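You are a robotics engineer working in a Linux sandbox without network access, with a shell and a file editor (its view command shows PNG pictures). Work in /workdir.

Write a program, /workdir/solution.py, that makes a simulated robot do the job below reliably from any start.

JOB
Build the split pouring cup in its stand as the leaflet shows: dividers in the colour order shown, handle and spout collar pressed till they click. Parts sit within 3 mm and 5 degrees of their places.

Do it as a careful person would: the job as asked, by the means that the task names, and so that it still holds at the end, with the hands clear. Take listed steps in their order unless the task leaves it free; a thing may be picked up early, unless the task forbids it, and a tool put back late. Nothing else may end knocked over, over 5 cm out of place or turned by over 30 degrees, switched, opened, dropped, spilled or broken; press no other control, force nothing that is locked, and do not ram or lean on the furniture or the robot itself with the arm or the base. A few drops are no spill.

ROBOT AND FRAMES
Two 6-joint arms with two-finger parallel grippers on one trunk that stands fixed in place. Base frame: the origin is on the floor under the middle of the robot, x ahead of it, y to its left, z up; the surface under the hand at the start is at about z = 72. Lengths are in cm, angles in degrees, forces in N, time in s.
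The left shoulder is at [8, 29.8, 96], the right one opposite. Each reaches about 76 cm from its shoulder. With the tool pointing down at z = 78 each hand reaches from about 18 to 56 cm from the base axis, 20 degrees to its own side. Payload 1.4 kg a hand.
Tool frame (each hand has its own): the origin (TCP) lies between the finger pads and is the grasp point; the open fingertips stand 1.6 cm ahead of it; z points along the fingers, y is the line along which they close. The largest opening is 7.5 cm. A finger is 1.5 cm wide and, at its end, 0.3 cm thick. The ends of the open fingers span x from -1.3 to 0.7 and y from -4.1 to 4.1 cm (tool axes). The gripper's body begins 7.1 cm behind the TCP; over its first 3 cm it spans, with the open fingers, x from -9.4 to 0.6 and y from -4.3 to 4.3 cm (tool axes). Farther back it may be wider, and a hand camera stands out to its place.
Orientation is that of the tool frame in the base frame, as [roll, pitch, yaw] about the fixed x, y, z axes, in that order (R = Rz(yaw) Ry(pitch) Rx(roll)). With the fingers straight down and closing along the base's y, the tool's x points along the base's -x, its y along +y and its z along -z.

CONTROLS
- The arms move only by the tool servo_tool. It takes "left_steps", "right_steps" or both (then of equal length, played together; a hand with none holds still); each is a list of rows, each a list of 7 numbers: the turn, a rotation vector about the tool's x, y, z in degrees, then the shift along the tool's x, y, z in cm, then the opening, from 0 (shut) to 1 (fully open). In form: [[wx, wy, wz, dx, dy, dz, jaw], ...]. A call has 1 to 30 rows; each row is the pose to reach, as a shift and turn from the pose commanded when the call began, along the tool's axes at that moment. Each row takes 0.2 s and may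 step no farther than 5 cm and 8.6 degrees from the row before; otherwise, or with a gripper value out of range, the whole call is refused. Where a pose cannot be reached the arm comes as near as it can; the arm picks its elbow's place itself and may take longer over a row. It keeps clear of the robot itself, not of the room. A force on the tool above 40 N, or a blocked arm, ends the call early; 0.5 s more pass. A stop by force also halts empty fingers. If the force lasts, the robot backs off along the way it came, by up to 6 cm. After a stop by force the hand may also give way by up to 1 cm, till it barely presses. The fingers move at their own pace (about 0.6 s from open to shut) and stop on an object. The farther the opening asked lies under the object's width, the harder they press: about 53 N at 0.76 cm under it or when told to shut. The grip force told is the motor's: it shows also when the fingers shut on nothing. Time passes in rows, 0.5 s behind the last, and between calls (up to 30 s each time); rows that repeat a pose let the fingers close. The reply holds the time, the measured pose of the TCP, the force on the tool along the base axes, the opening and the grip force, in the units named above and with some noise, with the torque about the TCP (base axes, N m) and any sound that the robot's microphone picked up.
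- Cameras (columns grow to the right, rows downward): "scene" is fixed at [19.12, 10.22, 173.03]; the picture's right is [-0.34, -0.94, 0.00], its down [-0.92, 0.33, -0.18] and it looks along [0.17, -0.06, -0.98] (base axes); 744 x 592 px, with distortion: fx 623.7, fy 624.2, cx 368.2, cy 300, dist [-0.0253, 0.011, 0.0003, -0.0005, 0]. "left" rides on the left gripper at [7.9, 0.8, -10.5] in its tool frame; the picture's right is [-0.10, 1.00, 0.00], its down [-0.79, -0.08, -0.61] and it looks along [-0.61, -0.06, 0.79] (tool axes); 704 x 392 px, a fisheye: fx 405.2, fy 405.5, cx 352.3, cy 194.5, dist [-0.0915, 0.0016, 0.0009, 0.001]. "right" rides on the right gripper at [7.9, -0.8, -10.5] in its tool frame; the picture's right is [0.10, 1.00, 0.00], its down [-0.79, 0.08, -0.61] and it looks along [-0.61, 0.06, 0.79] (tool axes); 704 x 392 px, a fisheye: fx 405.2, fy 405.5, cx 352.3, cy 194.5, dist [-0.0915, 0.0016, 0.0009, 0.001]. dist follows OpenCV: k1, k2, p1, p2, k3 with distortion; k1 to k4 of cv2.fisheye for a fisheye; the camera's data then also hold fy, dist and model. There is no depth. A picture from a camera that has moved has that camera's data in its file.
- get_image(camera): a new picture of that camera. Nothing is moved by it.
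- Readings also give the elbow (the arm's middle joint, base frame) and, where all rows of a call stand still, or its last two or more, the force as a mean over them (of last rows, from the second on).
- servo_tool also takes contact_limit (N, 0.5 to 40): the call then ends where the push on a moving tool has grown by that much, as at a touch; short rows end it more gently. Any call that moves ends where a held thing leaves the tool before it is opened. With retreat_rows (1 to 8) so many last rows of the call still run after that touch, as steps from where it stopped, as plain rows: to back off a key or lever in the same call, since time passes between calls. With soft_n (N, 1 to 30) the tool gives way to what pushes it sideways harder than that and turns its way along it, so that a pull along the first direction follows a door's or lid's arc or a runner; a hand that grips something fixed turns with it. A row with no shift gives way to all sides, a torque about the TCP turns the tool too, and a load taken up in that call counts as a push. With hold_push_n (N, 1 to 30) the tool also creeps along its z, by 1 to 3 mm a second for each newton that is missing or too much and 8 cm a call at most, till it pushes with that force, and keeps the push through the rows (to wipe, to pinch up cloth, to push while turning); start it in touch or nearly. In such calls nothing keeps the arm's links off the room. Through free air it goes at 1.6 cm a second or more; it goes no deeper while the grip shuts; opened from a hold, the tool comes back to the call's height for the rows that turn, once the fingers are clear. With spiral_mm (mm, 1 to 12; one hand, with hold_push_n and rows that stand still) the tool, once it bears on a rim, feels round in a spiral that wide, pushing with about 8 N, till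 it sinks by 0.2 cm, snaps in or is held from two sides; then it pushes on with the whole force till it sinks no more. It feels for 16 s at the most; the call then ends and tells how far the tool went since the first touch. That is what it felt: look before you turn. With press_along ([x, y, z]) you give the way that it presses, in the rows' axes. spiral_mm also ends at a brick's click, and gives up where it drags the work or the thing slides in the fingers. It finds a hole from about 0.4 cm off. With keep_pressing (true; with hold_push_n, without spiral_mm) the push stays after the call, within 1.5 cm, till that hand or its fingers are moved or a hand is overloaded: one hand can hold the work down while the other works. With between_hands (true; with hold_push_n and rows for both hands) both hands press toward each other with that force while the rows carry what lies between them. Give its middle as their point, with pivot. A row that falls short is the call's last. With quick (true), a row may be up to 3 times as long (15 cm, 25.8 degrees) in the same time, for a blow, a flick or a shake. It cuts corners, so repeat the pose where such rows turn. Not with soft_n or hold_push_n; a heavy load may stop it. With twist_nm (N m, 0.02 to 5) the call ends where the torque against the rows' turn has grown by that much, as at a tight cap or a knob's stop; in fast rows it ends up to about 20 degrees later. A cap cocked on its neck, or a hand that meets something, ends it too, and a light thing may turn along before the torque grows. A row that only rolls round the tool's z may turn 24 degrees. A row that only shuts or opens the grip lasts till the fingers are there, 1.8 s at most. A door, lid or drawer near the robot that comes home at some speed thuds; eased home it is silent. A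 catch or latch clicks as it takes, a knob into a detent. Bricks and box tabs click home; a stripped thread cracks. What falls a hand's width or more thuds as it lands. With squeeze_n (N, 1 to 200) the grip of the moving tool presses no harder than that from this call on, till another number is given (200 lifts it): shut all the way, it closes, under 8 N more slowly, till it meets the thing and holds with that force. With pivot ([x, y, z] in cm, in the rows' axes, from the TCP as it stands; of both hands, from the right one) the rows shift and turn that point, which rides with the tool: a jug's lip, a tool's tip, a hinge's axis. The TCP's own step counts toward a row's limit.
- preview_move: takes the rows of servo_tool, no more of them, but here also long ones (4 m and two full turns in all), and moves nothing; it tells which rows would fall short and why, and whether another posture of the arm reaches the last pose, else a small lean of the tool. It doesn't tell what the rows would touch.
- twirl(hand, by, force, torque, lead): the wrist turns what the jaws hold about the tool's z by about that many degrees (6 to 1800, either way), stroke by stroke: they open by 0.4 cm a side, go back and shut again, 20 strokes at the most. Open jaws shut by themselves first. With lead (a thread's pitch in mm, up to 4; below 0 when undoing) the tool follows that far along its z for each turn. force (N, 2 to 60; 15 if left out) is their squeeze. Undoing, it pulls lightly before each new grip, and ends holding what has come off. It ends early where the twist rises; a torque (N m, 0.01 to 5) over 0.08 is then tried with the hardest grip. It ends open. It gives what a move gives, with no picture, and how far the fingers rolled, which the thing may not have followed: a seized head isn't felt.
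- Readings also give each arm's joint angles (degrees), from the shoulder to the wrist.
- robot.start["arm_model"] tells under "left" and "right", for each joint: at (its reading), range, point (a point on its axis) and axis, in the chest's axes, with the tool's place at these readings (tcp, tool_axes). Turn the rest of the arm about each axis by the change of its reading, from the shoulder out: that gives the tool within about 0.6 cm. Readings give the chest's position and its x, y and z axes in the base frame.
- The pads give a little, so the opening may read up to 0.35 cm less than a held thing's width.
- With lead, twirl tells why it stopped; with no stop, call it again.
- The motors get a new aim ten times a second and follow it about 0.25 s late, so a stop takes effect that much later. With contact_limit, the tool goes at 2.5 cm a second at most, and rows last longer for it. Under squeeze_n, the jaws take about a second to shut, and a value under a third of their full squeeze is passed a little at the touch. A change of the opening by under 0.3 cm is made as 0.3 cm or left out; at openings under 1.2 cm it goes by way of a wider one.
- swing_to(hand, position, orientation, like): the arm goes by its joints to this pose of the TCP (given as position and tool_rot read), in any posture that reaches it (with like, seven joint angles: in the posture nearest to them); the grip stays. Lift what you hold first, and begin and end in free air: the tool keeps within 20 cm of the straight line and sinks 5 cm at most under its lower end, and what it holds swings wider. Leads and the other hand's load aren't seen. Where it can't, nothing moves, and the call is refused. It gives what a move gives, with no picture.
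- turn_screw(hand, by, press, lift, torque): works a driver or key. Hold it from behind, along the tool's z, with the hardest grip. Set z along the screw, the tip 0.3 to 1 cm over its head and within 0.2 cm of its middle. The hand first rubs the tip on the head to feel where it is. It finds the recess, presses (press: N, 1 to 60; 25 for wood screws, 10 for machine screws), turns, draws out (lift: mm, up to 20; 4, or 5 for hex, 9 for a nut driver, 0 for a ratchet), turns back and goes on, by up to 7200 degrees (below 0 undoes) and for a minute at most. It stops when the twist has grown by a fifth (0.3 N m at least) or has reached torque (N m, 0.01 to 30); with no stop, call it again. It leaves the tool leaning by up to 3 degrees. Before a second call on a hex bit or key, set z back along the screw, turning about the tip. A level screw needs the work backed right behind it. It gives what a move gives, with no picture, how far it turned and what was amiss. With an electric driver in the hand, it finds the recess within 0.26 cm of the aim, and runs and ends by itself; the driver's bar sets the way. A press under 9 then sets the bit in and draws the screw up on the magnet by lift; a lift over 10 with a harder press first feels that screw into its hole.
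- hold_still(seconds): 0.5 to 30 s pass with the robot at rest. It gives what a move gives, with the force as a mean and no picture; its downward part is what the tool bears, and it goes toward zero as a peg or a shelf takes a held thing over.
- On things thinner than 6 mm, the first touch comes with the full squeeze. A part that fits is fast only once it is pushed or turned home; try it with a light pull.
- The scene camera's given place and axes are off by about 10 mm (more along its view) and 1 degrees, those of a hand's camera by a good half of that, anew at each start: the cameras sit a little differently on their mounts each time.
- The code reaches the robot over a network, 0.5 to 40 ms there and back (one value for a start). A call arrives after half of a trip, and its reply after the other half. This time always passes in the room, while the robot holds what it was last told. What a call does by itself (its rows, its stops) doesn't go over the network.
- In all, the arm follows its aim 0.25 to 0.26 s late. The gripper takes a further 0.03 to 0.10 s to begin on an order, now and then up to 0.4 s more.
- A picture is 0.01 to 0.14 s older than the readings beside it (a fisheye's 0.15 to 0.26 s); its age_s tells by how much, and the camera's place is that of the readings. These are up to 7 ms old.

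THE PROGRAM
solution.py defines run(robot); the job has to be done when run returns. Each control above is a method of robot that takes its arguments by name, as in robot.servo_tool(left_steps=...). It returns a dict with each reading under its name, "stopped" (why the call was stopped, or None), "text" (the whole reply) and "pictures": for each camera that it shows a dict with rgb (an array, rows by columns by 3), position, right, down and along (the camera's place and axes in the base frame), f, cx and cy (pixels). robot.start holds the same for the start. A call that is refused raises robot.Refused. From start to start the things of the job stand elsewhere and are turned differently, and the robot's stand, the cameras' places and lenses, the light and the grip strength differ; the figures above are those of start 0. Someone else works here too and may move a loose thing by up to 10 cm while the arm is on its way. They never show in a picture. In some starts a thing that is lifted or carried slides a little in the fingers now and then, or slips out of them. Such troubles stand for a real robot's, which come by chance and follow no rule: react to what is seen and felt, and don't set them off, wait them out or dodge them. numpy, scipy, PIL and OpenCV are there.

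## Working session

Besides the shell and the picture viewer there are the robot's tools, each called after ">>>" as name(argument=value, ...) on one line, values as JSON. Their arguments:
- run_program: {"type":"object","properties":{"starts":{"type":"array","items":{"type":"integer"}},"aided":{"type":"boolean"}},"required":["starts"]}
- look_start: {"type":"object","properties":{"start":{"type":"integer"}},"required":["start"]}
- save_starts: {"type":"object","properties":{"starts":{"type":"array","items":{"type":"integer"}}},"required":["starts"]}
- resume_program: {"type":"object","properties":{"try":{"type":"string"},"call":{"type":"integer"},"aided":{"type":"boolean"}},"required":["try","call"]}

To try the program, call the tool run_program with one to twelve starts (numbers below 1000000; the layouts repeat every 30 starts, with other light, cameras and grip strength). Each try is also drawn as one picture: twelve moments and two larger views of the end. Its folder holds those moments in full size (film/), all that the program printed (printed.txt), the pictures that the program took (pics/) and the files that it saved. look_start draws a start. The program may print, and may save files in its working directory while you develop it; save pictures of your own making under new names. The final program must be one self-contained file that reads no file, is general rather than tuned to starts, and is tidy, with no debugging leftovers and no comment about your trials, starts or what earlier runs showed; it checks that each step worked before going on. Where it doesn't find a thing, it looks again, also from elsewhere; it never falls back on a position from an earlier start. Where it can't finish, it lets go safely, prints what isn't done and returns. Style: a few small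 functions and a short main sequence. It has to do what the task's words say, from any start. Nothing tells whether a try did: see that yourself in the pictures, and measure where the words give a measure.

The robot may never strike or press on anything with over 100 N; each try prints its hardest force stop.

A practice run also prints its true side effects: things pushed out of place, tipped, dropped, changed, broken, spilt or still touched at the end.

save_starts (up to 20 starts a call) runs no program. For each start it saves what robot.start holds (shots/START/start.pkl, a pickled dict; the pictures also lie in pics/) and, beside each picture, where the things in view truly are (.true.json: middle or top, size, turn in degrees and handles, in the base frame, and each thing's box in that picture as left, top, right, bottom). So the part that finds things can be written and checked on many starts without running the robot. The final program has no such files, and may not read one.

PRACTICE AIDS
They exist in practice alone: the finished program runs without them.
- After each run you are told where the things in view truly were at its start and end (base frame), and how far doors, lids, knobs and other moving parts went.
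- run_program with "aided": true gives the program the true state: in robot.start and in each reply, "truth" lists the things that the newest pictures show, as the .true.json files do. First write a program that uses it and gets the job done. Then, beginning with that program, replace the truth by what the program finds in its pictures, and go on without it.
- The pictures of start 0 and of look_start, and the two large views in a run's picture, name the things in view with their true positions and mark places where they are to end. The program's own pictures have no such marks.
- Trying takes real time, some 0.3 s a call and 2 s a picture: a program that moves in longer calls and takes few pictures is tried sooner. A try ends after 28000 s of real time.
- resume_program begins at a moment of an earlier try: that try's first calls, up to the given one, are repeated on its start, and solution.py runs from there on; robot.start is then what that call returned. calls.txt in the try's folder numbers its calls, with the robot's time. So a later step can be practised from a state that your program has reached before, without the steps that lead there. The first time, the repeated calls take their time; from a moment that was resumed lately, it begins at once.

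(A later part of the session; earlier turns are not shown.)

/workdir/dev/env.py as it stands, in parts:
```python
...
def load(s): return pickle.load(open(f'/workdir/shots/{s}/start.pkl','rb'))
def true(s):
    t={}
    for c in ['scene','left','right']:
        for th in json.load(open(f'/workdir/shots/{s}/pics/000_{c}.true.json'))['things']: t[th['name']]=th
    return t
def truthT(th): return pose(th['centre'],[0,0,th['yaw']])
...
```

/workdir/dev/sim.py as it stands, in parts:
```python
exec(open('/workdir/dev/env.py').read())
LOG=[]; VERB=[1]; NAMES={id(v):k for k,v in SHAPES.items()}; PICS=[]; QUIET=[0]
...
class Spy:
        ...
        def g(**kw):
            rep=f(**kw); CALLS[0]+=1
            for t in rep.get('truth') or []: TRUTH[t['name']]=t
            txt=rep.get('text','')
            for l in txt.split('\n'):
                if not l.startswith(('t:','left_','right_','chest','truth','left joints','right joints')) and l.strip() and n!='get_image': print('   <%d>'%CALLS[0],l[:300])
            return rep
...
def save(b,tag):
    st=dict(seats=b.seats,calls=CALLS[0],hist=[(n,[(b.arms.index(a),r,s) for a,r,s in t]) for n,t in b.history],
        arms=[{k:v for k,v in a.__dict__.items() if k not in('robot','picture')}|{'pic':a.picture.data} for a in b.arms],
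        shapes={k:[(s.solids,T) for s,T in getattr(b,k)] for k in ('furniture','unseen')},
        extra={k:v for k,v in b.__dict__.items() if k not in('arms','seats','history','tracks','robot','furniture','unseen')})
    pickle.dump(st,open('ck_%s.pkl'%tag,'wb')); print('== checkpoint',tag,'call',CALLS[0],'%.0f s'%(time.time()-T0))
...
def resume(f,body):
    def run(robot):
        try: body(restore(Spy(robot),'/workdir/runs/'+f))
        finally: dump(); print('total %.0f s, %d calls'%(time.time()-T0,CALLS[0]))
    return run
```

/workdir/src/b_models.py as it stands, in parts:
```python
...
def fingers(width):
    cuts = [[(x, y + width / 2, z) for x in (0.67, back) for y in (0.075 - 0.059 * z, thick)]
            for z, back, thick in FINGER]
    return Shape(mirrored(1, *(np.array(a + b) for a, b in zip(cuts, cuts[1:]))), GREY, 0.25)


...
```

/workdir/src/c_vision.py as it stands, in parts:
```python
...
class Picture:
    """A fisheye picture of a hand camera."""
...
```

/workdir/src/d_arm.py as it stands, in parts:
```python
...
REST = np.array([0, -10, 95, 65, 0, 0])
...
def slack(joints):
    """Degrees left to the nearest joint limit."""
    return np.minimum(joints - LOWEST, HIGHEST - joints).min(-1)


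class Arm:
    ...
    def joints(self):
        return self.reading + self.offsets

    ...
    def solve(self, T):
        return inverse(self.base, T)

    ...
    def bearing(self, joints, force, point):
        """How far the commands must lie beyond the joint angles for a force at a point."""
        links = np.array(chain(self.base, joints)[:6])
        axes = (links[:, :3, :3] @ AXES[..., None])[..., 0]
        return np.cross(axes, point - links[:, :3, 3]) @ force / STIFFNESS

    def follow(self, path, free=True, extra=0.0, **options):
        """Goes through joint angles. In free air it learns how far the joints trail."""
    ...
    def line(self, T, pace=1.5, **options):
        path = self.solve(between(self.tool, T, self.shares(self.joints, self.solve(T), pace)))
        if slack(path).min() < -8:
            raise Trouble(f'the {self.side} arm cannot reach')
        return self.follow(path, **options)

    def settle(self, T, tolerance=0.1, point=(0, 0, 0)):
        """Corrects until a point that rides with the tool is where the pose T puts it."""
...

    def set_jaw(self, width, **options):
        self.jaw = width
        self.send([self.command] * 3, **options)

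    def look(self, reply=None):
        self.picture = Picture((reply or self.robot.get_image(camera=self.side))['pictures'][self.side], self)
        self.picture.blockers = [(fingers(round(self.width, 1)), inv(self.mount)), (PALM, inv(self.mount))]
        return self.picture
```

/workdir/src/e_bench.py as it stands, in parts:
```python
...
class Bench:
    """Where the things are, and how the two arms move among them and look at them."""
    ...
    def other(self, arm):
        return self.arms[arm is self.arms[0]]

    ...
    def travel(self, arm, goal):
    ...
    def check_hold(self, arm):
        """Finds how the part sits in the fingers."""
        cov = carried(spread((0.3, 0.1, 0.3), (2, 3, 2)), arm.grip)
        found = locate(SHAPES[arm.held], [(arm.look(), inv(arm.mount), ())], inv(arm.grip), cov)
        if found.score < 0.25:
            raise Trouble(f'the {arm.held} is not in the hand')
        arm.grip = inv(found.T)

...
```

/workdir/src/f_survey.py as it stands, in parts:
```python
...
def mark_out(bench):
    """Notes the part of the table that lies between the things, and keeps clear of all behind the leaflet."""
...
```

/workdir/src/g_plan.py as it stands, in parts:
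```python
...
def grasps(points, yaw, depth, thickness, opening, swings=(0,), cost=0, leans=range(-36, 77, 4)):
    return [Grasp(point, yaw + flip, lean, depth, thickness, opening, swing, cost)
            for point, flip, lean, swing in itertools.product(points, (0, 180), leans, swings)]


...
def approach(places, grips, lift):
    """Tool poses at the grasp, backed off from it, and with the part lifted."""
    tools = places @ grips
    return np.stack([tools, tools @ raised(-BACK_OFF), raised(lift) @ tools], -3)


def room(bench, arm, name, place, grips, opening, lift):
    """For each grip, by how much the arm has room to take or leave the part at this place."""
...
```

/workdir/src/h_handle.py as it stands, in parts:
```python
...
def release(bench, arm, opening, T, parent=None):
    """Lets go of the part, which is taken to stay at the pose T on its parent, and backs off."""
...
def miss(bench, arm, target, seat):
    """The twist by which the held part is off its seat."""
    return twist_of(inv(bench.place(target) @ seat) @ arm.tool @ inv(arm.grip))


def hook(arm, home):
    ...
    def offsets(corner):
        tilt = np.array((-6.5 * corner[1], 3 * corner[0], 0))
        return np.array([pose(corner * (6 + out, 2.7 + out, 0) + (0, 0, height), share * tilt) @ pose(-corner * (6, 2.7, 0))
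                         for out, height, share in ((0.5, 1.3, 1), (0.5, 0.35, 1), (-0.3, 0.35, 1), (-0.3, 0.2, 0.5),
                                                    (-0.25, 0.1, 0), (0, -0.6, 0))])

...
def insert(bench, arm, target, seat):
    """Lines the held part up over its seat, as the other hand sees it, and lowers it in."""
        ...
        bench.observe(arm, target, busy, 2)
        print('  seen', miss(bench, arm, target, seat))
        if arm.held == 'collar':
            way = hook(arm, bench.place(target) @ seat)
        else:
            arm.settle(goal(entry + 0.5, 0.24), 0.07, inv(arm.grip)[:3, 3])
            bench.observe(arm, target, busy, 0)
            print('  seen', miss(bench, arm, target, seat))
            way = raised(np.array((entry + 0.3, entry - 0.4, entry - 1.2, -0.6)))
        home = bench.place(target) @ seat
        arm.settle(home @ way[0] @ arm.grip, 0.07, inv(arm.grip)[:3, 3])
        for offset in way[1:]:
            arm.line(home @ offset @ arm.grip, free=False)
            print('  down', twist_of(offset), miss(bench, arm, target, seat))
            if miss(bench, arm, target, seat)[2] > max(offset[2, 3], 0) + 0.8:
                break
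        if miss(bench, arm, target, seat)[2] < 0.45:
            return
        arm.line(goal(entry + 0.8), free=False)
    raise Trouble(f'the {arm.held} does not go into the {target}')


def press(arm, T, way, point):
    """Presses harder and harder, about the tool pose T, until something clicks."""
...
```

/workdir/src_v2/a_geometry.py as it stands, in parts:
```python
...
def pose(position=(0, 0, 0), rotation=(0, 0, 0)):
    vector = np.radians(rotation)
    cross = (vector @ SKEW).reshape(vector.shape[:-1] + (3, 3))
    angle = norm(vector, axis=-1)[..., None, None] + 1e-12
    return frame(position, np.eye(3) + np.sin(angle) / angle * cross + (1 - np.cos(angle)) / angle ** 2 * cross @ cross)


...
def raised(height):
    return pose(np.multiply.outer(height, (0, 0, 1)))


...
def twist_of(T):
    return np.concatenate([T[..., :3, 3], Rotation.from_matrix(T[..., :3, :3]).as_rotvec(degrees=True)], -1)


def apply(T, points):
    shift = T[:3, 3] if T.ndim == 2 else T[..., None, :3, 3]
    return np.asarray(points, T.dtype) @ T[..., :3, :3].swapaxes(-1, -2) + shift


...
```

View /workdir/v/a.png

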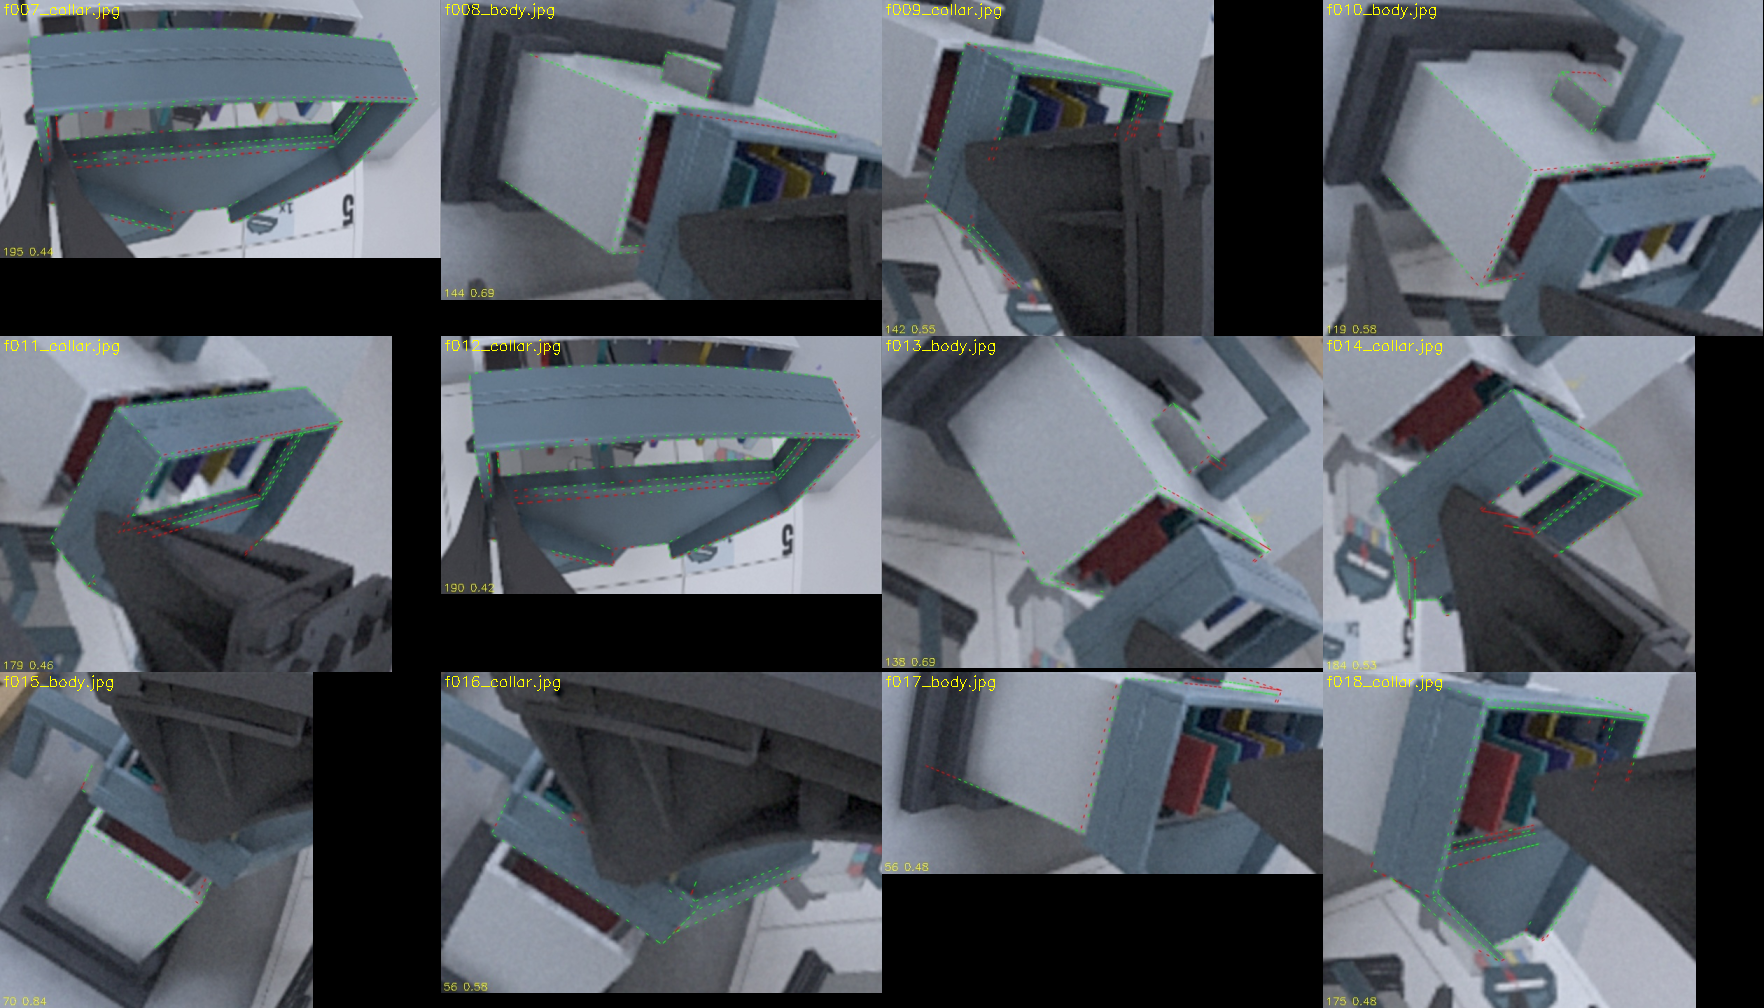

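View /workdir/runs/024_start3/film.png

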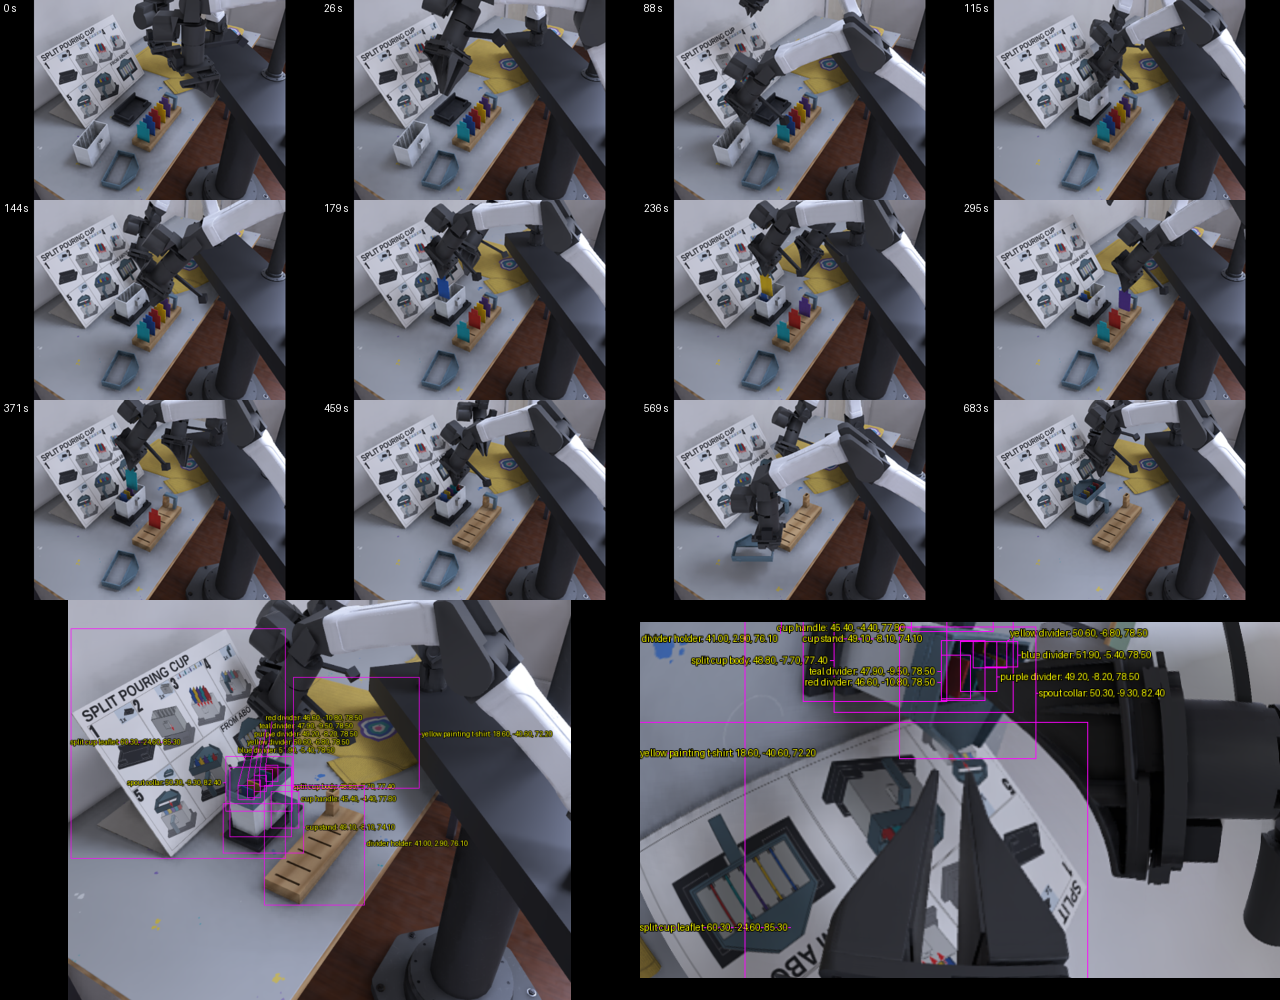

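```bash
cd /workdir && python3 - <<'E'
def sub(f,a,b):
    s=open(f).read(); assert a in s,(f,a); open(f,'w').write(s.replace(a,b,1))
f='/workdir/src/d_arm.py'
sub(f,'''    def set_jaw(''','''    def coax(self, T, point):
        """Like settle, where the tool may touch something: it insists only a little."""
        extra = np.zeros(6)
        for _ in range(4):
            self.line(T, free=False, extra=extra)
            if norm(apply(self.tool, point) - apply(T, point)) < 0.15:
                return
            extra = (extra + 0.6 * (self.solve(T) - self.joints)).clip(-0.7, 0.7)

    def set_jaw(''')
f='/workdir/src/h_handle.py'
sub(f,"((0.5, 1.3, 1), (0.5, 0.35, 1), (-0.3, 0.35, 1), (-0.3, 0.2, 0.5),\n                                                    (-0.25, 0.1, 0), (0, -0.6, 0))","((0.55, 1.3, 1), (0.55, 0.35, 1), (-0.3, 0.35, 1), (-0.3, 0.25, 0.5),\n                                                    (-0.25, 0.2, 0), (0, -0.3, 0))")
sub(f,"            arm.line(home @ offset @ arm.grip, free=False)\n","            arm.coax(home @ offset @ arm.grip, inv(arm.grip)[:3, 3])\n")
sub(f,"entry - 1.2, -0.6)))","entry - 1.2, -0.3)))")
E
cat > solution.py <<'E'
exec(open('/workdir/dev/sim.py').read())
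def tr(b,tag):
    b.arms[0].robot.get_image(camera='scene'); c=TRUTH['spout collar']; print('  TRUE',tag,c['centre'],c['size'],c['yaw'],{k:v for k,v in c.items() if k not in('name','centre','size','yaw','box')},TRUTH['split cup body']['centre'],TRUTH['split cup body']['size'])
def poke(b,arm,point,yaw):
    home=b.place('collar'); G=[g for g in grasps([point],yaw,0,0,0.)]
    ok=room(b,arm,'collar',raised(1.)@home,np.array([raised(1.5)@g.T for g in G]),0.,2)>0
    ease=slack(arm.solve(approach(home,np.array([g.T for g in G]),2))).min(1)
    k=np.argmax(np.minimum(ease,10)-np.array([g.cost for g in G])-100*~ok); g=G[k]; print('poke',point,ease[k],ok[k],twist_of(g.T))
    T=g.T.copy(); tips=apply(T,[(0.67,0,1.6),(-.29,0,1.6)]); T[:3,3]+=np.array(point)-tips[tips[:,2].argmin()]
    b.travel(arm,arm.solve(home@raised(3)@T)); arm.settle(home@raised(.6)@T,.07); arm.line(home@raised(-.3)@T,free=False)
    r=press(arm,home@T,np.array((0,0,-1.)),apply(home,point)); arm.line(home@raised(3)@T,free=False); tr(b,'after'); return r
def go(b):
    arm=b.arms[b.last[0]]; g=GRASPS['collar'][b.last[1]]; seat=COLLAR_SEAT
    insert(b,arm,'body',seat); save(b,'entered'); tr(b,'entered')
    eye=b.other(arm); b.look(eye)
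    place=b.place('body'); q=arm.solve(place@seat@arm.grip); n=arm.bearing(q,np.array((0,0,-1.)),apply(place@seat,(0,0,0)))
    for F in (5,10,15,20,25,30):
        arm.follow(np.array([q]*3),free=False,extra=F*n); s='snap' in arm.text; print('F',F,miss(b,arm,'body',seat)); tr(b,F); b.look(eye)
        if s: break
    for k in (.6,.3,0): arm.follow(q[None],free=False,extra=k*F*n)
    release(b,arm,g.opening,seat,'body'); tr(b,'released'); save(b,'released')
    if s: return
    arm.set_jaw(0.); b.travel(eye,REST)
    for p,yaw in (((0,-2.84,2.31),90),((0,2.9,1.06),90),((-6.13,0,2.31),0)):
        if poke(b,arm,p,yaw): break
run=resume('024_start3/ck_collar_picked.pkl',go)
E
```

```text
(no output)
```

>>> resume_program(try="024_start3", call=411, aided=true)

```text
start 3: the program ran to its end; ended at 669 s after 62 calls; force stops 0; side effects: none; picture: runs/025_start3/film.png
truly, at the start (base frame, cm): split cup body middle [64.2, 9.3, 76.2], turned -125.0 degrees; blue divider middle [45.5, 7.3, 77.5], turned -134.0 degrees; yellow divider middle [40.4, 2.2, 77.5], turned -134.0 degrees; purple divider middle [37.9, -0.4, 77.5], turned -134.0 degrees; teal divider middle [48.0, 9.9, 77.5], turned -134.0 degrees; red divider middle [42.9, 4.7, 77.5], turned -134.0 degrees; cup handle middle [34.7, -3.8, 78.1], turned -134.0 degrees; spout collar middle [56.3, 19.7, 73.4], turned 60.0 degrees; divider holder middle [41.1, 2.9, 76.1], turned -134.0 degrees; cup stand middle [49.1, -8.1, 74.1], turned -135.0 degrees; split cup leaflet middle [60.3, -24.6, 85.3], turned -133.0 degrees; yellow painting t-shirt middle [18.6, -40.6, 72.2], its own corners (two of the hem, then the upper outer ends) [[23.3, -68.7, 72.2], [46.8, -45.2, 72.2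], [28.4, -14.6, 72.3], [-7.3, -50.3, 72.3]], the middle of its top edge [4.3, -26.2, 72.2], 100% lying open
truly, at the end (base frame, cm): split cup body middle [48.7, -7.7, 77.4], turned -135.0 degrees; blue divider middle [51.9, -5.4, 78.5], turned -135.0 degrees; yellow divider middle [50.5, -6.8, 78.5], turned -134.0 degrees; purple divider middle [49.2, -8.2, 78.5], turned -135.0 degrees; teal divider middle [47.8, -9.6, 78.5], turned -135.0 degrees; red divider middle [46.5, -10.9, 78.5], turned -134.0 degrees; cup handle middle [45.3, -4.4, 77.8], turned -134.0 degrees; spout collar middle [50.3, -9.3, 82.3], turned -134.0 degrees; cup stand middle [49.1, -8.1, 74.1], turned -135.0 degrees; divider holder middle [41.0, 2.9, 76.1], turned -135.0 degrees; split cup leaflet middle [60.3, -24.6, 85.3], turned -133.0 degrees; yellow painting t-shirt middle [18.6, -40.6, 72.2], its own corners (two of the hem, then the upper outer ends) [[23.3, -68.7, 72.2], [46.8, -45.2, 72.2], [28.4, -14.6, 72.3], [-7.3, -50.3, 72.3]], the middle of its top edge [4.3, -26.2, 72.2], 100% lying open
   f000 <416> l collar 180 0.39 [ 0.16 -0.04 -0.11  0.14 -3.07  0.94]
   f001 <419> r body 113 0.52 [-0.02 -0.58  0.01 -0.36  0.27  2.21]
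   f002 <419> r collar 155 0.51 [-0.36 -0.05 -0.51 -0.25 -0.49 -1.81]
   f003 <421> r body 143 0.69 [-0.09  0.24 -0.09 -0.29 -0.11 -1.49]
   f004 <421> r collar 169 0.48 [-0.18 -0.28 -0.47 -0.07  0.07 -0.13]
  seen [-0.17 -0.18  1.64 -0.08 -3.19 -0.04]
  down [-0.57 -0.59  0.97  6.5  -3.    0.  ] [-0.45 -0.6   1.02  6.53 -2.97 -0.17]
  down [ 0.28  0.26  0.97  6.5  -3.    0.  ] [ 0.25  0.15  0.9   6.14 -2.79  0.09]
  down [ 0.3   0.29  0.56  3.25 -1.5   0.  ] [ 0.27  0.18  0.56  2.89 -1.29  0.03]
  down [0.25 0.25 0.2  0.   0.   0.  ] [ 0.27  0.19  0.29 -0.14  0.06  0.04]
  down [ 0.   0.  -0.3  0.   0.   0. ] [ 0.16  0.18  0.07  0.36  0.01 -0.16]
== checkpoint entered call 446 105 s
  TRUE entered [50.3, -9.3, 82.4] [12.5, 9.0, 2.8] -134.0 {'tilt': 0, 'foot_top_z': [81.0, 83.9]} [48.7, -7.7, 77.4] [12.0, 6.7, 8.5]
F 5 [ 0.15  0.07 -0.06  0.12 -0.67 -0.15]
  TRUE 5 [50.3, -9.3, 82.4] [12.5, 9.0, 2.8] -134.0 {'tilt': 0, 'foot_top_z': [81.0, 83.8]} [48.7, -7.7, 77.4] [12.0, 6.7, 8.5]
F 10 [ 0.53 -0.02 -0.42 -0.2  -1.15 -0.13]
  TRUE 10 [50.3, -9.3, 82.4] [12.5, 9.0, 2.8] -134.0 {'tilt': 1, 'foot_top_z': [80.9, 84.0]} [48.7, -7.7, 77.4] [12.0, 6.7, 8.5]
F 15 [ 0.55 -0.21 -0.62 -0.25 -2.34  0.2 ]
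  TRUE 15 [50.2, -9.2, 82.4] [12.5, 9.0, 2.8] -134.0 {'tilt': 1, 'foot_top_z': [80.9, 83.9]} [48.7, -7.7, 77.4] [12.0, 6.7, 8.5]
F 20 [ 0.88 -0.35 -1.01 -0.77 -2.91  0.08]
  TRUE 20 [50.2, -9.3, 82.4] [12.5, 9.0, 2.8] -134.0 {'tilt': 1, 'foot_top_z': [80.9, 83.9]} [48.7, -7.7, 77.4] [12.0, 6.7, 8.5]
F 25 [ 1.04 -0.55 -1.24 -1.27 -3.48  0.46]
  TRUE 25 [50.2, -9.3, 82.4] [12.5, 9.0, 2.8] -134.0 {'tilt': 1, 'foot_top_z': [80.9, 83.9]} [48.7, -7.7, 77.4] [12.0, 6.7, 8.5]
   <464> heard: snap
F 30 [ 1.2  -0.63 -1.54 -1.38 -4.95  0.56]
  TRUE 30 [50.2, -9.3, 82.3] [12.5, 9.0, 2.8] -134.0 {'tilt': 0, 'foot_top_z': [80.9, 83.7]} [48.7, -7.7, 77.4] [12.0, 6.7, 8.5]
  TRUE released [50.3, -9.3, 82.3] [12.5, 9.0, 2.8] -134.0 {'tilt': 0, 'foot_top_z': [80.9, 83.7]} [48.7, -7.7, 77.4] [12.0, 6.7, 8.5]
== checkpoint released call 473 135 s
total 135 s, 473 calls
```

```bash
cd /workdir && cat > solution.py <<'E'
exec(open('/workdir/dev/sim.py').read())
def tr(b,tag):
    b.arms[0].robot.get_image(camera='scene'); c=TRUTH['spout collar']; print('  TRUE',tag,c['centre'],c['tilt'],c['foot_top_z'],TRUTH['split cup body']['centre'],TRUTH['split cup body']['tilt'])
def go(b):
    arm=b.arms[b.last[0]]; g=GRASPS['collar'][b.last[1]]; seat=COLLAR_SEAT
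    insert(b,arm,'body',seat)
    eye=b.other(arm)
    place=b.place('body'); q=arm.joints.copy(); n=arm.bearing(q,np.array((0,0,-1.)),apply(place@seat,(0,0,0)))
    for F in range(3,34,3):
        arm.follow(np.array([q]*3),free=False,extra=F*n+.9*(arm.joints-q)); s='snap' in arm.text
        tq=(arm.command-arm.reading-arm.sag)/n
        print('F',F,miss(b,arm,'body',seat),tq,[l.split(':')[1] for l in arm.text.split('\n') if l.startswith('left') and ('force' in l or 'torque' in l or 'width' in l)])
        if F%6==0: tr(b,F); b.look(eye)
    for k in (.6,.3,0): arm.follow(q[None],free=False,extra=k*F*n)
    b.check_hold(arm)
    release(b,arm,g.opening,seat,'body'); tr(b,'released')
run=resume('024_start3/ck_collar_picked.pkl',go)
E
```

```text
(no output)
```

>>> resume_program(try="024_start3", call=411, aided=true)

```text
start 3: the program ran to its end; ended at 704 s after 89 calls; force stops 0; side effects: none; picture: runs/026_start3/film.png
truly, at the start (base frame, cm): split cup body middle [64.2, 9.3, 76.2], turned -125.0 degrees; blue divider middle [45.5, 7.3, 77.5], turned -134.0 degrees; yellow divider middle [40.4, 2.2, 77.5], turned -134.0 degrees; purple divider middle [37.9, -0.4, 77.5], turned -134.0 degrees; teal divider middle [48.0, 9.9, 77.5], turned -134.0 degrees; red divider middle [42.9, 4.7, 77.5], turned -134.0 degrees; cup handle middle [34.7, -3.8, 78.1], turned -134.0 degrees; spout collar middle [56.3, 19.7, 73.4], turned 60.0 degrees; divider holder middle [41.1, 2.9, 76.1], turned -134.0 degrees; cup stand middle [49.1, -8.1, 74.1], turned -135.0 degrees; split cup leaflet middle [60.3, -24.6, 85.3], turned -133.0 degrees; yellow painting t-shirt middle [18.6, -40.6, 72.2], its own corners (two of the hem, then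 the upper outer ends) [[23.3, -68.7, 72.2], [46.8, -45.2, 72.2], [28.4, -14.6, 72.3], [-7.3, -50.3, 72.3]], the middle of its top edge [4.3, -26.2, 72.2], 100% lying open
truly, at the end (base frame, cm): split cup body middle [48.6, -7.7, 77.4], turned -135.0 degrees; blue divider middle [51.8, -5.4, 78.5], turned -135.0 degrees; yellow divider middle [50.4, -6.7, 78.5], turned -135.0 degrees; purple divider middle [49.0, -8.1, 78.5], turned -135.0 degrees; teal divider middle [47.7, -9.5, 78.5], turned -135.0 degrees; red divider middle [46.4, -10.8, 78.5], turned -135.0 degrees; cup handle middle [45.3, -4.3, 77.8], turned -135.0 degrees; spout collar middle [50.2, -9.2, 82.3], turned -135.0 degrees; cup stand middle [49.1, -8.1, 74.1], turned -135.0 degrees; divider holder middle [41.0, 2.9, 76.1], turned -135.0 degrees; split cup leaflet middle [60.3, -24.6, 85.3], turned -133.0 degrees; yellow painting t-shirt middle [18.6, -40.6, 72.2], its own corners (two of the hem, then the upper outer ends) [[23.3, -68.7, 72.2], [46.8, -45.2, 72.2], [28.4, -14.6, 72.3], [-7.3, -50.3, 72.3]], the middle of its top edge [4.3, -26.2, 72.2], 100% lying open
1 -0.01  0.05]
solution.py:11: RuntimeWarning: divide by zero encountered in divide
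  tq=(arm.command-arm.reading-arm.sag)/n
F 3 [ 0.16  0.12 -0.03  0.3  -0.18 -0.04] [ inf 2.69 4.06 2.69 2.57 2.75] [' [-1.2, 0.5, 2.0]', ' [-0.64, 0.54, 2.19]', ' [0.06, -0.03, 0.02]', ' 0.42', ' 56.7']
F 6 [ 0.16  0.07 -0.21  0.37 -0.53 -0.03] [ inf 4.61 4.76 6.33 3.92 4.32] [' [1.7, -1.1, 3.7]', ' [1.77, -2.08, 4.62]', ' [0.17, -0.02, -0.01]', ' 0.42', ' 56.4']
  TRUE 6 [50.2, -9.4, 82.5] 2 [80.9, 84.1] [48.7, -7.8, 77.4] 0
F 9 [ 0.52 -0.06 -0.5   0.02 -1.35 -0.01] [ -inf 10.57  6.61 10.05  5.97  5.03] [' [1.5, -0.6, 7.2]', ' [1.59, -0.89, 8.11]', ' [0.26, 0.03, -0.04]', ' 0.42', ' 56.1']
F 12 [ 0.61 -0.14 -0.58 -0.11 -1.93  0.26] [ -inf  9.92  9.54 13.14  9.45  8.14] [' [-0.4, 4.0, 7.2]', ' [-1.61, 3.75, 6.86]', ' [0.16, -0.18, -0.03]', ' 0.42', ' 55.9']
  TRUE 12 [50.2, -9.4, 82.4] 1 [80.9, 84.0] [48.7, -7.8, 77.4] 0
F 15 [ 0.74 -0.27 -0.78 -0.34 -2.67  0.54] [ -inf 12.89 11.88 16.3  11.92 10.55] [' [0.5, 2.5, 11.7]', ' [0.4, 2.12, 10.71]', ' [0.26, -0.23, -0.11]', ' 0.42', ' 55.4']
F 18 [ 0.83 -0.36 -1.01 -0.77 -3.94  0.74] [ -inf 15.06 17.86 17.93 13.14 13.49] [' [-1.3, 4.6, 12.5]', ' [-1.54, 4.59, 13.04]', ' [0.3, -0.48, -0.08]', ' 0.42', ' 56.0']
  TRUE 18 [50.2, -9.4, 82.4] 1 [80.9, 83.9] [48.7, -7.8, 77.4] 0
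   <484> heard: snap
F 21 [ 0.92 -0.36 -1.25 -0.9  -5.33  0.89] [ -inf 18.49 18.84 19.71 15.52 16.54] [' [-1.3, 4.5, 16.3]', ' [-0.34, 4.18, 15.81]', ' [0.34, -0.52, -0.09]', ' 0.43', ' 55.3']
F 24 [ 1.06 -0.33 -1.51 -1.22 -6.9   0.76] [ -inf 20.69 24.57 21.47 17.31 20.35] [' [0.2, 3.0, 18.6]', ' [0.33, 3.62, 18.88]', ' [0.37, -0.72, -0.12]', ' 0.46', ' 56.4']
  TRUE 24 [50.3, -9.4, 82.3] 0 [80.9, 83.7] [48.7, -7.8, 77.4] 0
F 27 [ 1.3  -0.62 -2.05 -1.69 -9.44  0.84] [ -inf 25.5  24.02 27.16 17.64 21.11] [' [0.9, 3.5, 22.7]', ' [1.56, 2.58, 22.63]', ' [0.56, -0.64, -0.17]', ' 0.51', ' 56.2']
F 30 [  1.56  -0.63  -2.52  -1.95 -12.98   0.81] [ -inf 27.09 27.3  29.26 17.2  23.63] [' [2.6, 3.1, 25.3]', ' [3.12, 2.58, 24.73]', ' [0.61, -0.76, -0.21]', ' 0.59', ' 56.4']
  TRUE 30 [50.2, -9.3, 82.3] 0 [80.9, 83.7] [48.7, -7.8, 77.4] 0
F 33 [  2.    -0.89  -3.57  -2.82 -18.03   1.19] [ -inf 28.73 28.82 35.82 15.77 22.91] [' [5.9, 2.2, 25.6]', ' [5.15, 2.8, 26.46]', ' [0.61, -0.78, -0.24]', ' 0.69', ' 56.4']
   f010 <496> l collar 138 0.29 [ 0.02 -0.05  0.13 -0.51 -0.18  0.12]
  TRUE released [50.2, -9.2, 82.3] 0 [80.9, 83.7] [48.6, -7.7, 77.4] 0
total 132 s, 500 calls
```

```bash
cd /workdir && cat >> dev/env.py <<'E'
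OFF={'body':('split cup body',[0,.65,-4.25]),'collar':('spout collar',[0,-1.6,-1.4]),'stand':('cup stand',[0,0,-1.9]),'holder':('divider holder',[0,0,-4.1]),'leaflet':('split cup leaflet',[0,-9.6,-13.3])}
def offline(s):
    t=true(s); b=Bench.__new__(Bench); b.arms=[]; b.seats={};b.tracks={};b.history=[];b.furniture=list(FURNITURE);b.unseen=[];b.random=np.random.default_rng(0)
    for side in ('left','right'):
        a=Arm.__new__(Arm); a.side=side; a.base=np.array([6,30 if side=='left' else -30,96]); a.offsets=np.zeros(6); a.held=None; a.width=1.; a.reading=REST*1.; a.mount=MOUNTS[side]; b.arms.append(a)
        a.picture=Picture(load(s)['pictures'][side],a); a.picture.blockers=[(fingers(1.),inv(a.mount)),(PALM,inv(a.mount))]
    for n,(k,o) in OFF.items():
        if k in t: b.put(n,truthT(t[k])@pose(o))
    if 'stand' not in b.seats: b.put('stand',pose((65.5,12,72.2),(0,0,-90)))
    if 'leaflet' not in b.seats: b.put('leaflet',b.place('stand')@pose((0,9,0)))
    for c,T in zip(('teal','blue','red','yellow','purple','handle'),SLOTS+[POST]): b.put(c,T,'holder')
    mark_out(b); return b
ORDER=('blue','yellow','purple','teal','red')
E
cat > dev/t_g.py <<'E'
exec(open('/workdir/dev/env.py').read())
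for s in range(30):
    b=offline(s); b.put('body',BODY_SEAT,'stand')
    for c,g in zip(ORDER,GROOVES): b.put(c,g,'body')
    b.put('handle',HANDLE_SEAT,'body'); b.put('collar',COLLAR_SEAT,'body'); P=b.place('collar')
    G=grasps([(x,-2.82,2.3) for x in (-1,0,1)],0,1.1,.23,1.2); Ts=np.array([g.T for g in G]); o=''
    for a in b.arms:
        e=slack(a.solve(approach(P,Ts,1))).min(1); r=room(b,a,'collar',P,Ts,1.2,1)
        k=np.argmax(np.where(r>0,e,-99)); o+='  %s slack %5.1f lean %4.0f (any %5.1f) %s'%(a.side[0],e[k],np.degrees(np.arcsin(-Ts[k][2,0])),e.max(),a.solve(P@Ts[k]).round())
    print('%2d'%s,o)
E
OMP_NUM_THREADS=1 python3 dev/t_g.py
```

```text
 0   l slack  -3.2 lean  -12 (any  -3.2) [-49.  60.  51.  70.  12. -86.]  r slack  48.8 lean   28 (any  48.8) [35. 33. 97. 22.  5.  9.]
 1   l slack   6.9 lean   48 (any   7.8) [-40.  58.  57.  59.  48.  82.]  r slack  55.6 lean   44 (any  55.6) [36. 43. 87.  6.  6.  6.]
 2   l slack  14.4 lean   48 (any  14.4) [-34.  58.  57.  53.  47.  74.]  r slack  53.9 lean   52 (any  53.9) [37. 48. 84. -4.  7.  5.]
 3   l slack -30.6 lean   -8 (any -30.6) [-47.  83.   4.  93.   8. -88.]  r slack  51.3 lean   32 (any  51.3) [29. 35. 96. 19.  9. 14.]
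 4   l slack -26.7 lean   44 (any -25.2) [-39.  83.   7.  85.  44.  82.]  r slack  54.1 lean   44 (any  54.1) [30. 43. 87.  7. 10. 11.]
 5   l slack -55.0 lean   -0 (any -55.0) [-43.  95. -20. 105.  -0.  88.]  r slack  47.1 lean   28 (any  47.1) [21. 31. 99. 23. 11. 22.]
 6   l slack -20.8 lean   64 (any -20.6) [-39.  84.  13.  70.  63.  76.]  r slack  52.4 lean   56 (any  52.4) [ 31.  49.  86. -10.  12.   8.]
 7   l slack -28.4 lean  -24 (any -28.4) [-47.  85.   6.  90.  24. -88.]  r slack  55.5 lean   36 (any  55.5) [30. 40. 89. 16.  9. 13.]
 8   l slack -30.6 lean   -8 (any -30.6) [-47.  83.   4.  93.   8. -88.]  r slack  51.3 lean   32 (any  51.3) [29. 35. 96. 19.  9. 14.]
 9   l slack -51.9 lean  -24 (any -51.9) [-47.  97. -18. 101.  24. -88.]  r slack  51.9 lean   36 (any  51.9) [23. 41. 86. 19. 13. 18.]
10   l slack -27.8 lean   64 (any -25.5) [ -8.  88.   5.  70. -63. -72.]  r slack -26.4 lean   72 (any -21.4) [23. 94.  4. 33. 61. 36.]
11   l slack -74.7 lean  -36 (any -74.7) [-44. 112. -41. 109.  36. -91.]  r slack  44.7 lean   48 (any  44.7) [19. 49. 78.  8. 19. 18.]
12   l slack -30.7 lean   64 (any -30.7) [ -5.  89.   4.  77. -63. -78.]  r slack -29.2 lean   76 (any -25.8) [26. 97.  1. 22. 61. 27.]
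13   l slack -28.4 lean  -24 (any -28.4) [-47.  85.   6.  90.  24. -88.]  r slack  55.5 lean   36 (any  55.5) [30. 40. 89. 16.  9. 13.]
14   l slack -28.4 lean  -24 (any -28.4) [-47.  85.   6.  90.  24. -88.]  r slack  55.5 lean   36 (any  55.5) [30. 40. 89. 16.  9. 13.]
15   l slack   1.4 lean  -24 (any   1.5) [-47.  60.  54.  66.  24. -88.]  r slack  56.0 lean   36 (any  56.0) [36. 39. 89. 15.  5.  7.]
16   l slack   6.9 lean   48 (any   7.8) [-40.  58.  57.  59.  48.  82.]  r slack  55.6 lean   44 (any  55.6) [36. 43. 87.  6.  6.  6.]
17   l slack -20.5 lean   64 (any -20.4) [-39.  84.  14.  70.  63.  76.]  r slack  52.4 lean   56 (any  52.4) [ 31.  49.  86. -10.  12.   8.]
18   l slack -28.4 lean  -24 (any -28.4) [-47.  85.   6.  90.  24. -88.]  r slack  55.5 lean   36 (any  55.5) [30. 40. 89. 16.  9. 13.]
19   l slack   6.9 lean   48 (any   7.8) [-40.  58.  57.  59.  48.  82.]  r slack  55.6 lean   44 (any  55.6) [36. 43. 87.  6.  6.  6.]
20   l slack -26.7 lean   44 (any -25.2) [-39.  83.   7.  85.  44.  82.]  r slack  54.1 lean   44 (any  54.1) [30. 43. 87.  7. 10. 11.]
21   l slack -54.8 lean   -8 (any -54.8) [-47.  96. -20. 105.   8. -88.]  r slack  51.5 lean   32 (any  51.5) [21. 34. 96. 20. 12. 20.]
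22   l slack -51.9 lean  -24 (any -51.9) [-47.  97. -18. 101.  24. -88.]  r slack  51.9 lean   36 (any  51.9) [23. 41. 86. 19. 13. 18.]
23   l slack  14.4 lean   48 (any  14.4) [-34.  58.  57.  53.  47.  74.]  r slack  53.9 lean   52 (any  53.9) [37. 48. 84. -4.  7.  5.]
24   l slack -26.3 lean   44 (any -24.9) [-39.  82.   7.  85.  44.  82.]  r slack  54.2 lean   44 (any  54.2) [30. 43. 87.  7. 10. 11.]
25   l slack   1.4 lean  -24 (any   1.5) [-47.  60.  54.  66.  24. -88.]  r slack  56.0 lean   36 (any  56.0) [36. 39. 89. 15.  5.  7.]
26   l slack   1.4 lean  -24 (any   1.5) [-47.  60.  54.  66.  24. -88.]  r slack  56.0 lean   36 (any  56.0) [36. 39. 89. 15.  5.  7.]
27   l slack -28.4 lean  -24 (any -28.4) [-47.  85.   6.  90.  24. -88.]  r slack  55.5 lean   36 (any  55.5) [30. 40. 89. 16.  9. 13.]
28   l slack -51.9 lean  -24 (any -51.9) [-47.  97. -18. 101.  24. -88.]  r slack  51.9 lean   36 (any  51.9) [23. 41. 86. 19. 13. 18.]
29   l slack -28.4 lean  -24 (any -28.4) [-47.  85.   6.  90.  24. -88.]  r slack  55.5 lean   36 (any  55.5) [30. 40. 89. 16.  9. 13.]
```

```bash
cd /workdir; ls; wc -l src/*.py dev/*.py; cat solution.py
```

```text
dev
pics
runs
shots
solution.py
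src
src_old
src_v2
start0
v
   147 src/a_geometry.py
    96 src/b_models.py
   202 src/c_vision.py
   178 src/d_arm.py
   220 src/e_bench.py
   125 src/f_survey.py
    89 src/g_plan.py
   179 src/h_handle.py
    34 dev/cam.py
     8 dev/crop.py
    81 dev/env.py
   153 dev/fit.py
    44 dev/kin.py
    81 dev/lib0.py
    14 dev/logs.py
    13 dev/m_body.py
    12 dev/m_body2.py
    11 dev/m_c.py
    18 dev/m_collar.py
    10 dev/m_d.py
    24 dev/m_err.py
    27 dev/m_fing.py
    53 dev/m_fing2.py
    24 dev/m_gauge.py
    28 dev/m_gauge2.py
    13 dev/m_h.py
    12 dev/m_h2.py
    26 dev/m_hold.py
    12 dev/m_k.py
    18 dev/m_leaf.py
    21 dev/m_leaf2.py
    13 dev/m_stand.py
    15 dev/mont.py
    17 dev/old.py
    39 dev/s_insert.py
    17 dev/sheet.py
    14 dev/show.py
    62 dev/sim.py
    12 dev/surv.py
    17 dev/t1.py
    14 dev/t2.py
     6 dev/t3.py
     7 dev/t4.py
     8 dev/t5.py
    11 dev/t_f2.py
    12 dev/t_find.py
    10 dev/t_g.py
     5 dev/t_ik.py
    16 dev/t_plan.py
    11 dev/t_plan2.py
    17 dev/t_plan3.py
     9 dev/t_rep.py
     6 dev/t_route.py
     8 dev/t_s2.py
    13 dev/t_search.py
    11 dev/tab.py
     3 dev/v_c.py
     3 dev/v_d.py
     3 dev/v_h.py
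     6 dev/v_s.py
     3 dev/v_s2.py
  2361 total
exec(open('/workdir/dev/sim.py').read())
def tr(b,tag):
    b.arms[0].robot.get_image(camera='scene'); c=TRUTH['spout collar']; print('  TRUE',tag,c['centre'],c['tilt'],c['foot_top_z'],TRUTH['split cup body']['centre'],TRUTH['split cup body']['tilt'])
def go(b):
    arm=b.arms[b.last[0]]; g=GRASPS['collar'][b.last[1]]; seat=COLLAR_SEAT
    insert(b,arm,'body',seat)
    eye=b.other(arm)
    place=b.place('body'); q=arm.joints.copy(); n=arm.bearing(q,np.array((0,0,-1.)),apply(place@seat,(0,0,0)))
    for F in range(3,34,3):
        arm.follow(np.array([q]*3),free=False,extra=F*n+.9*(arm.joints-q)); s='snap' in arm.text
        tq=(arm.command-arm.reading-arm.sag)/n
        print('F',F,miss(b,arm,'body',seat),tq,[l.split(':')[1] for l in arm.text.split('\n') if l.startswith('left') and ('force' in l or 'torque' in l or 'width' in l)])
        if F%6==0: tr(b,F); b.look(eye)
    for k in (.6,.3,0): arm.follow(q[None],free=False,extra=k*F*n)
    b.check_hold(arm)
    release(b,arm,g.opening,seat,'body'); tr(b,'released')
run=resume('024_start3/ck_collar_picked.pkl',go)
```

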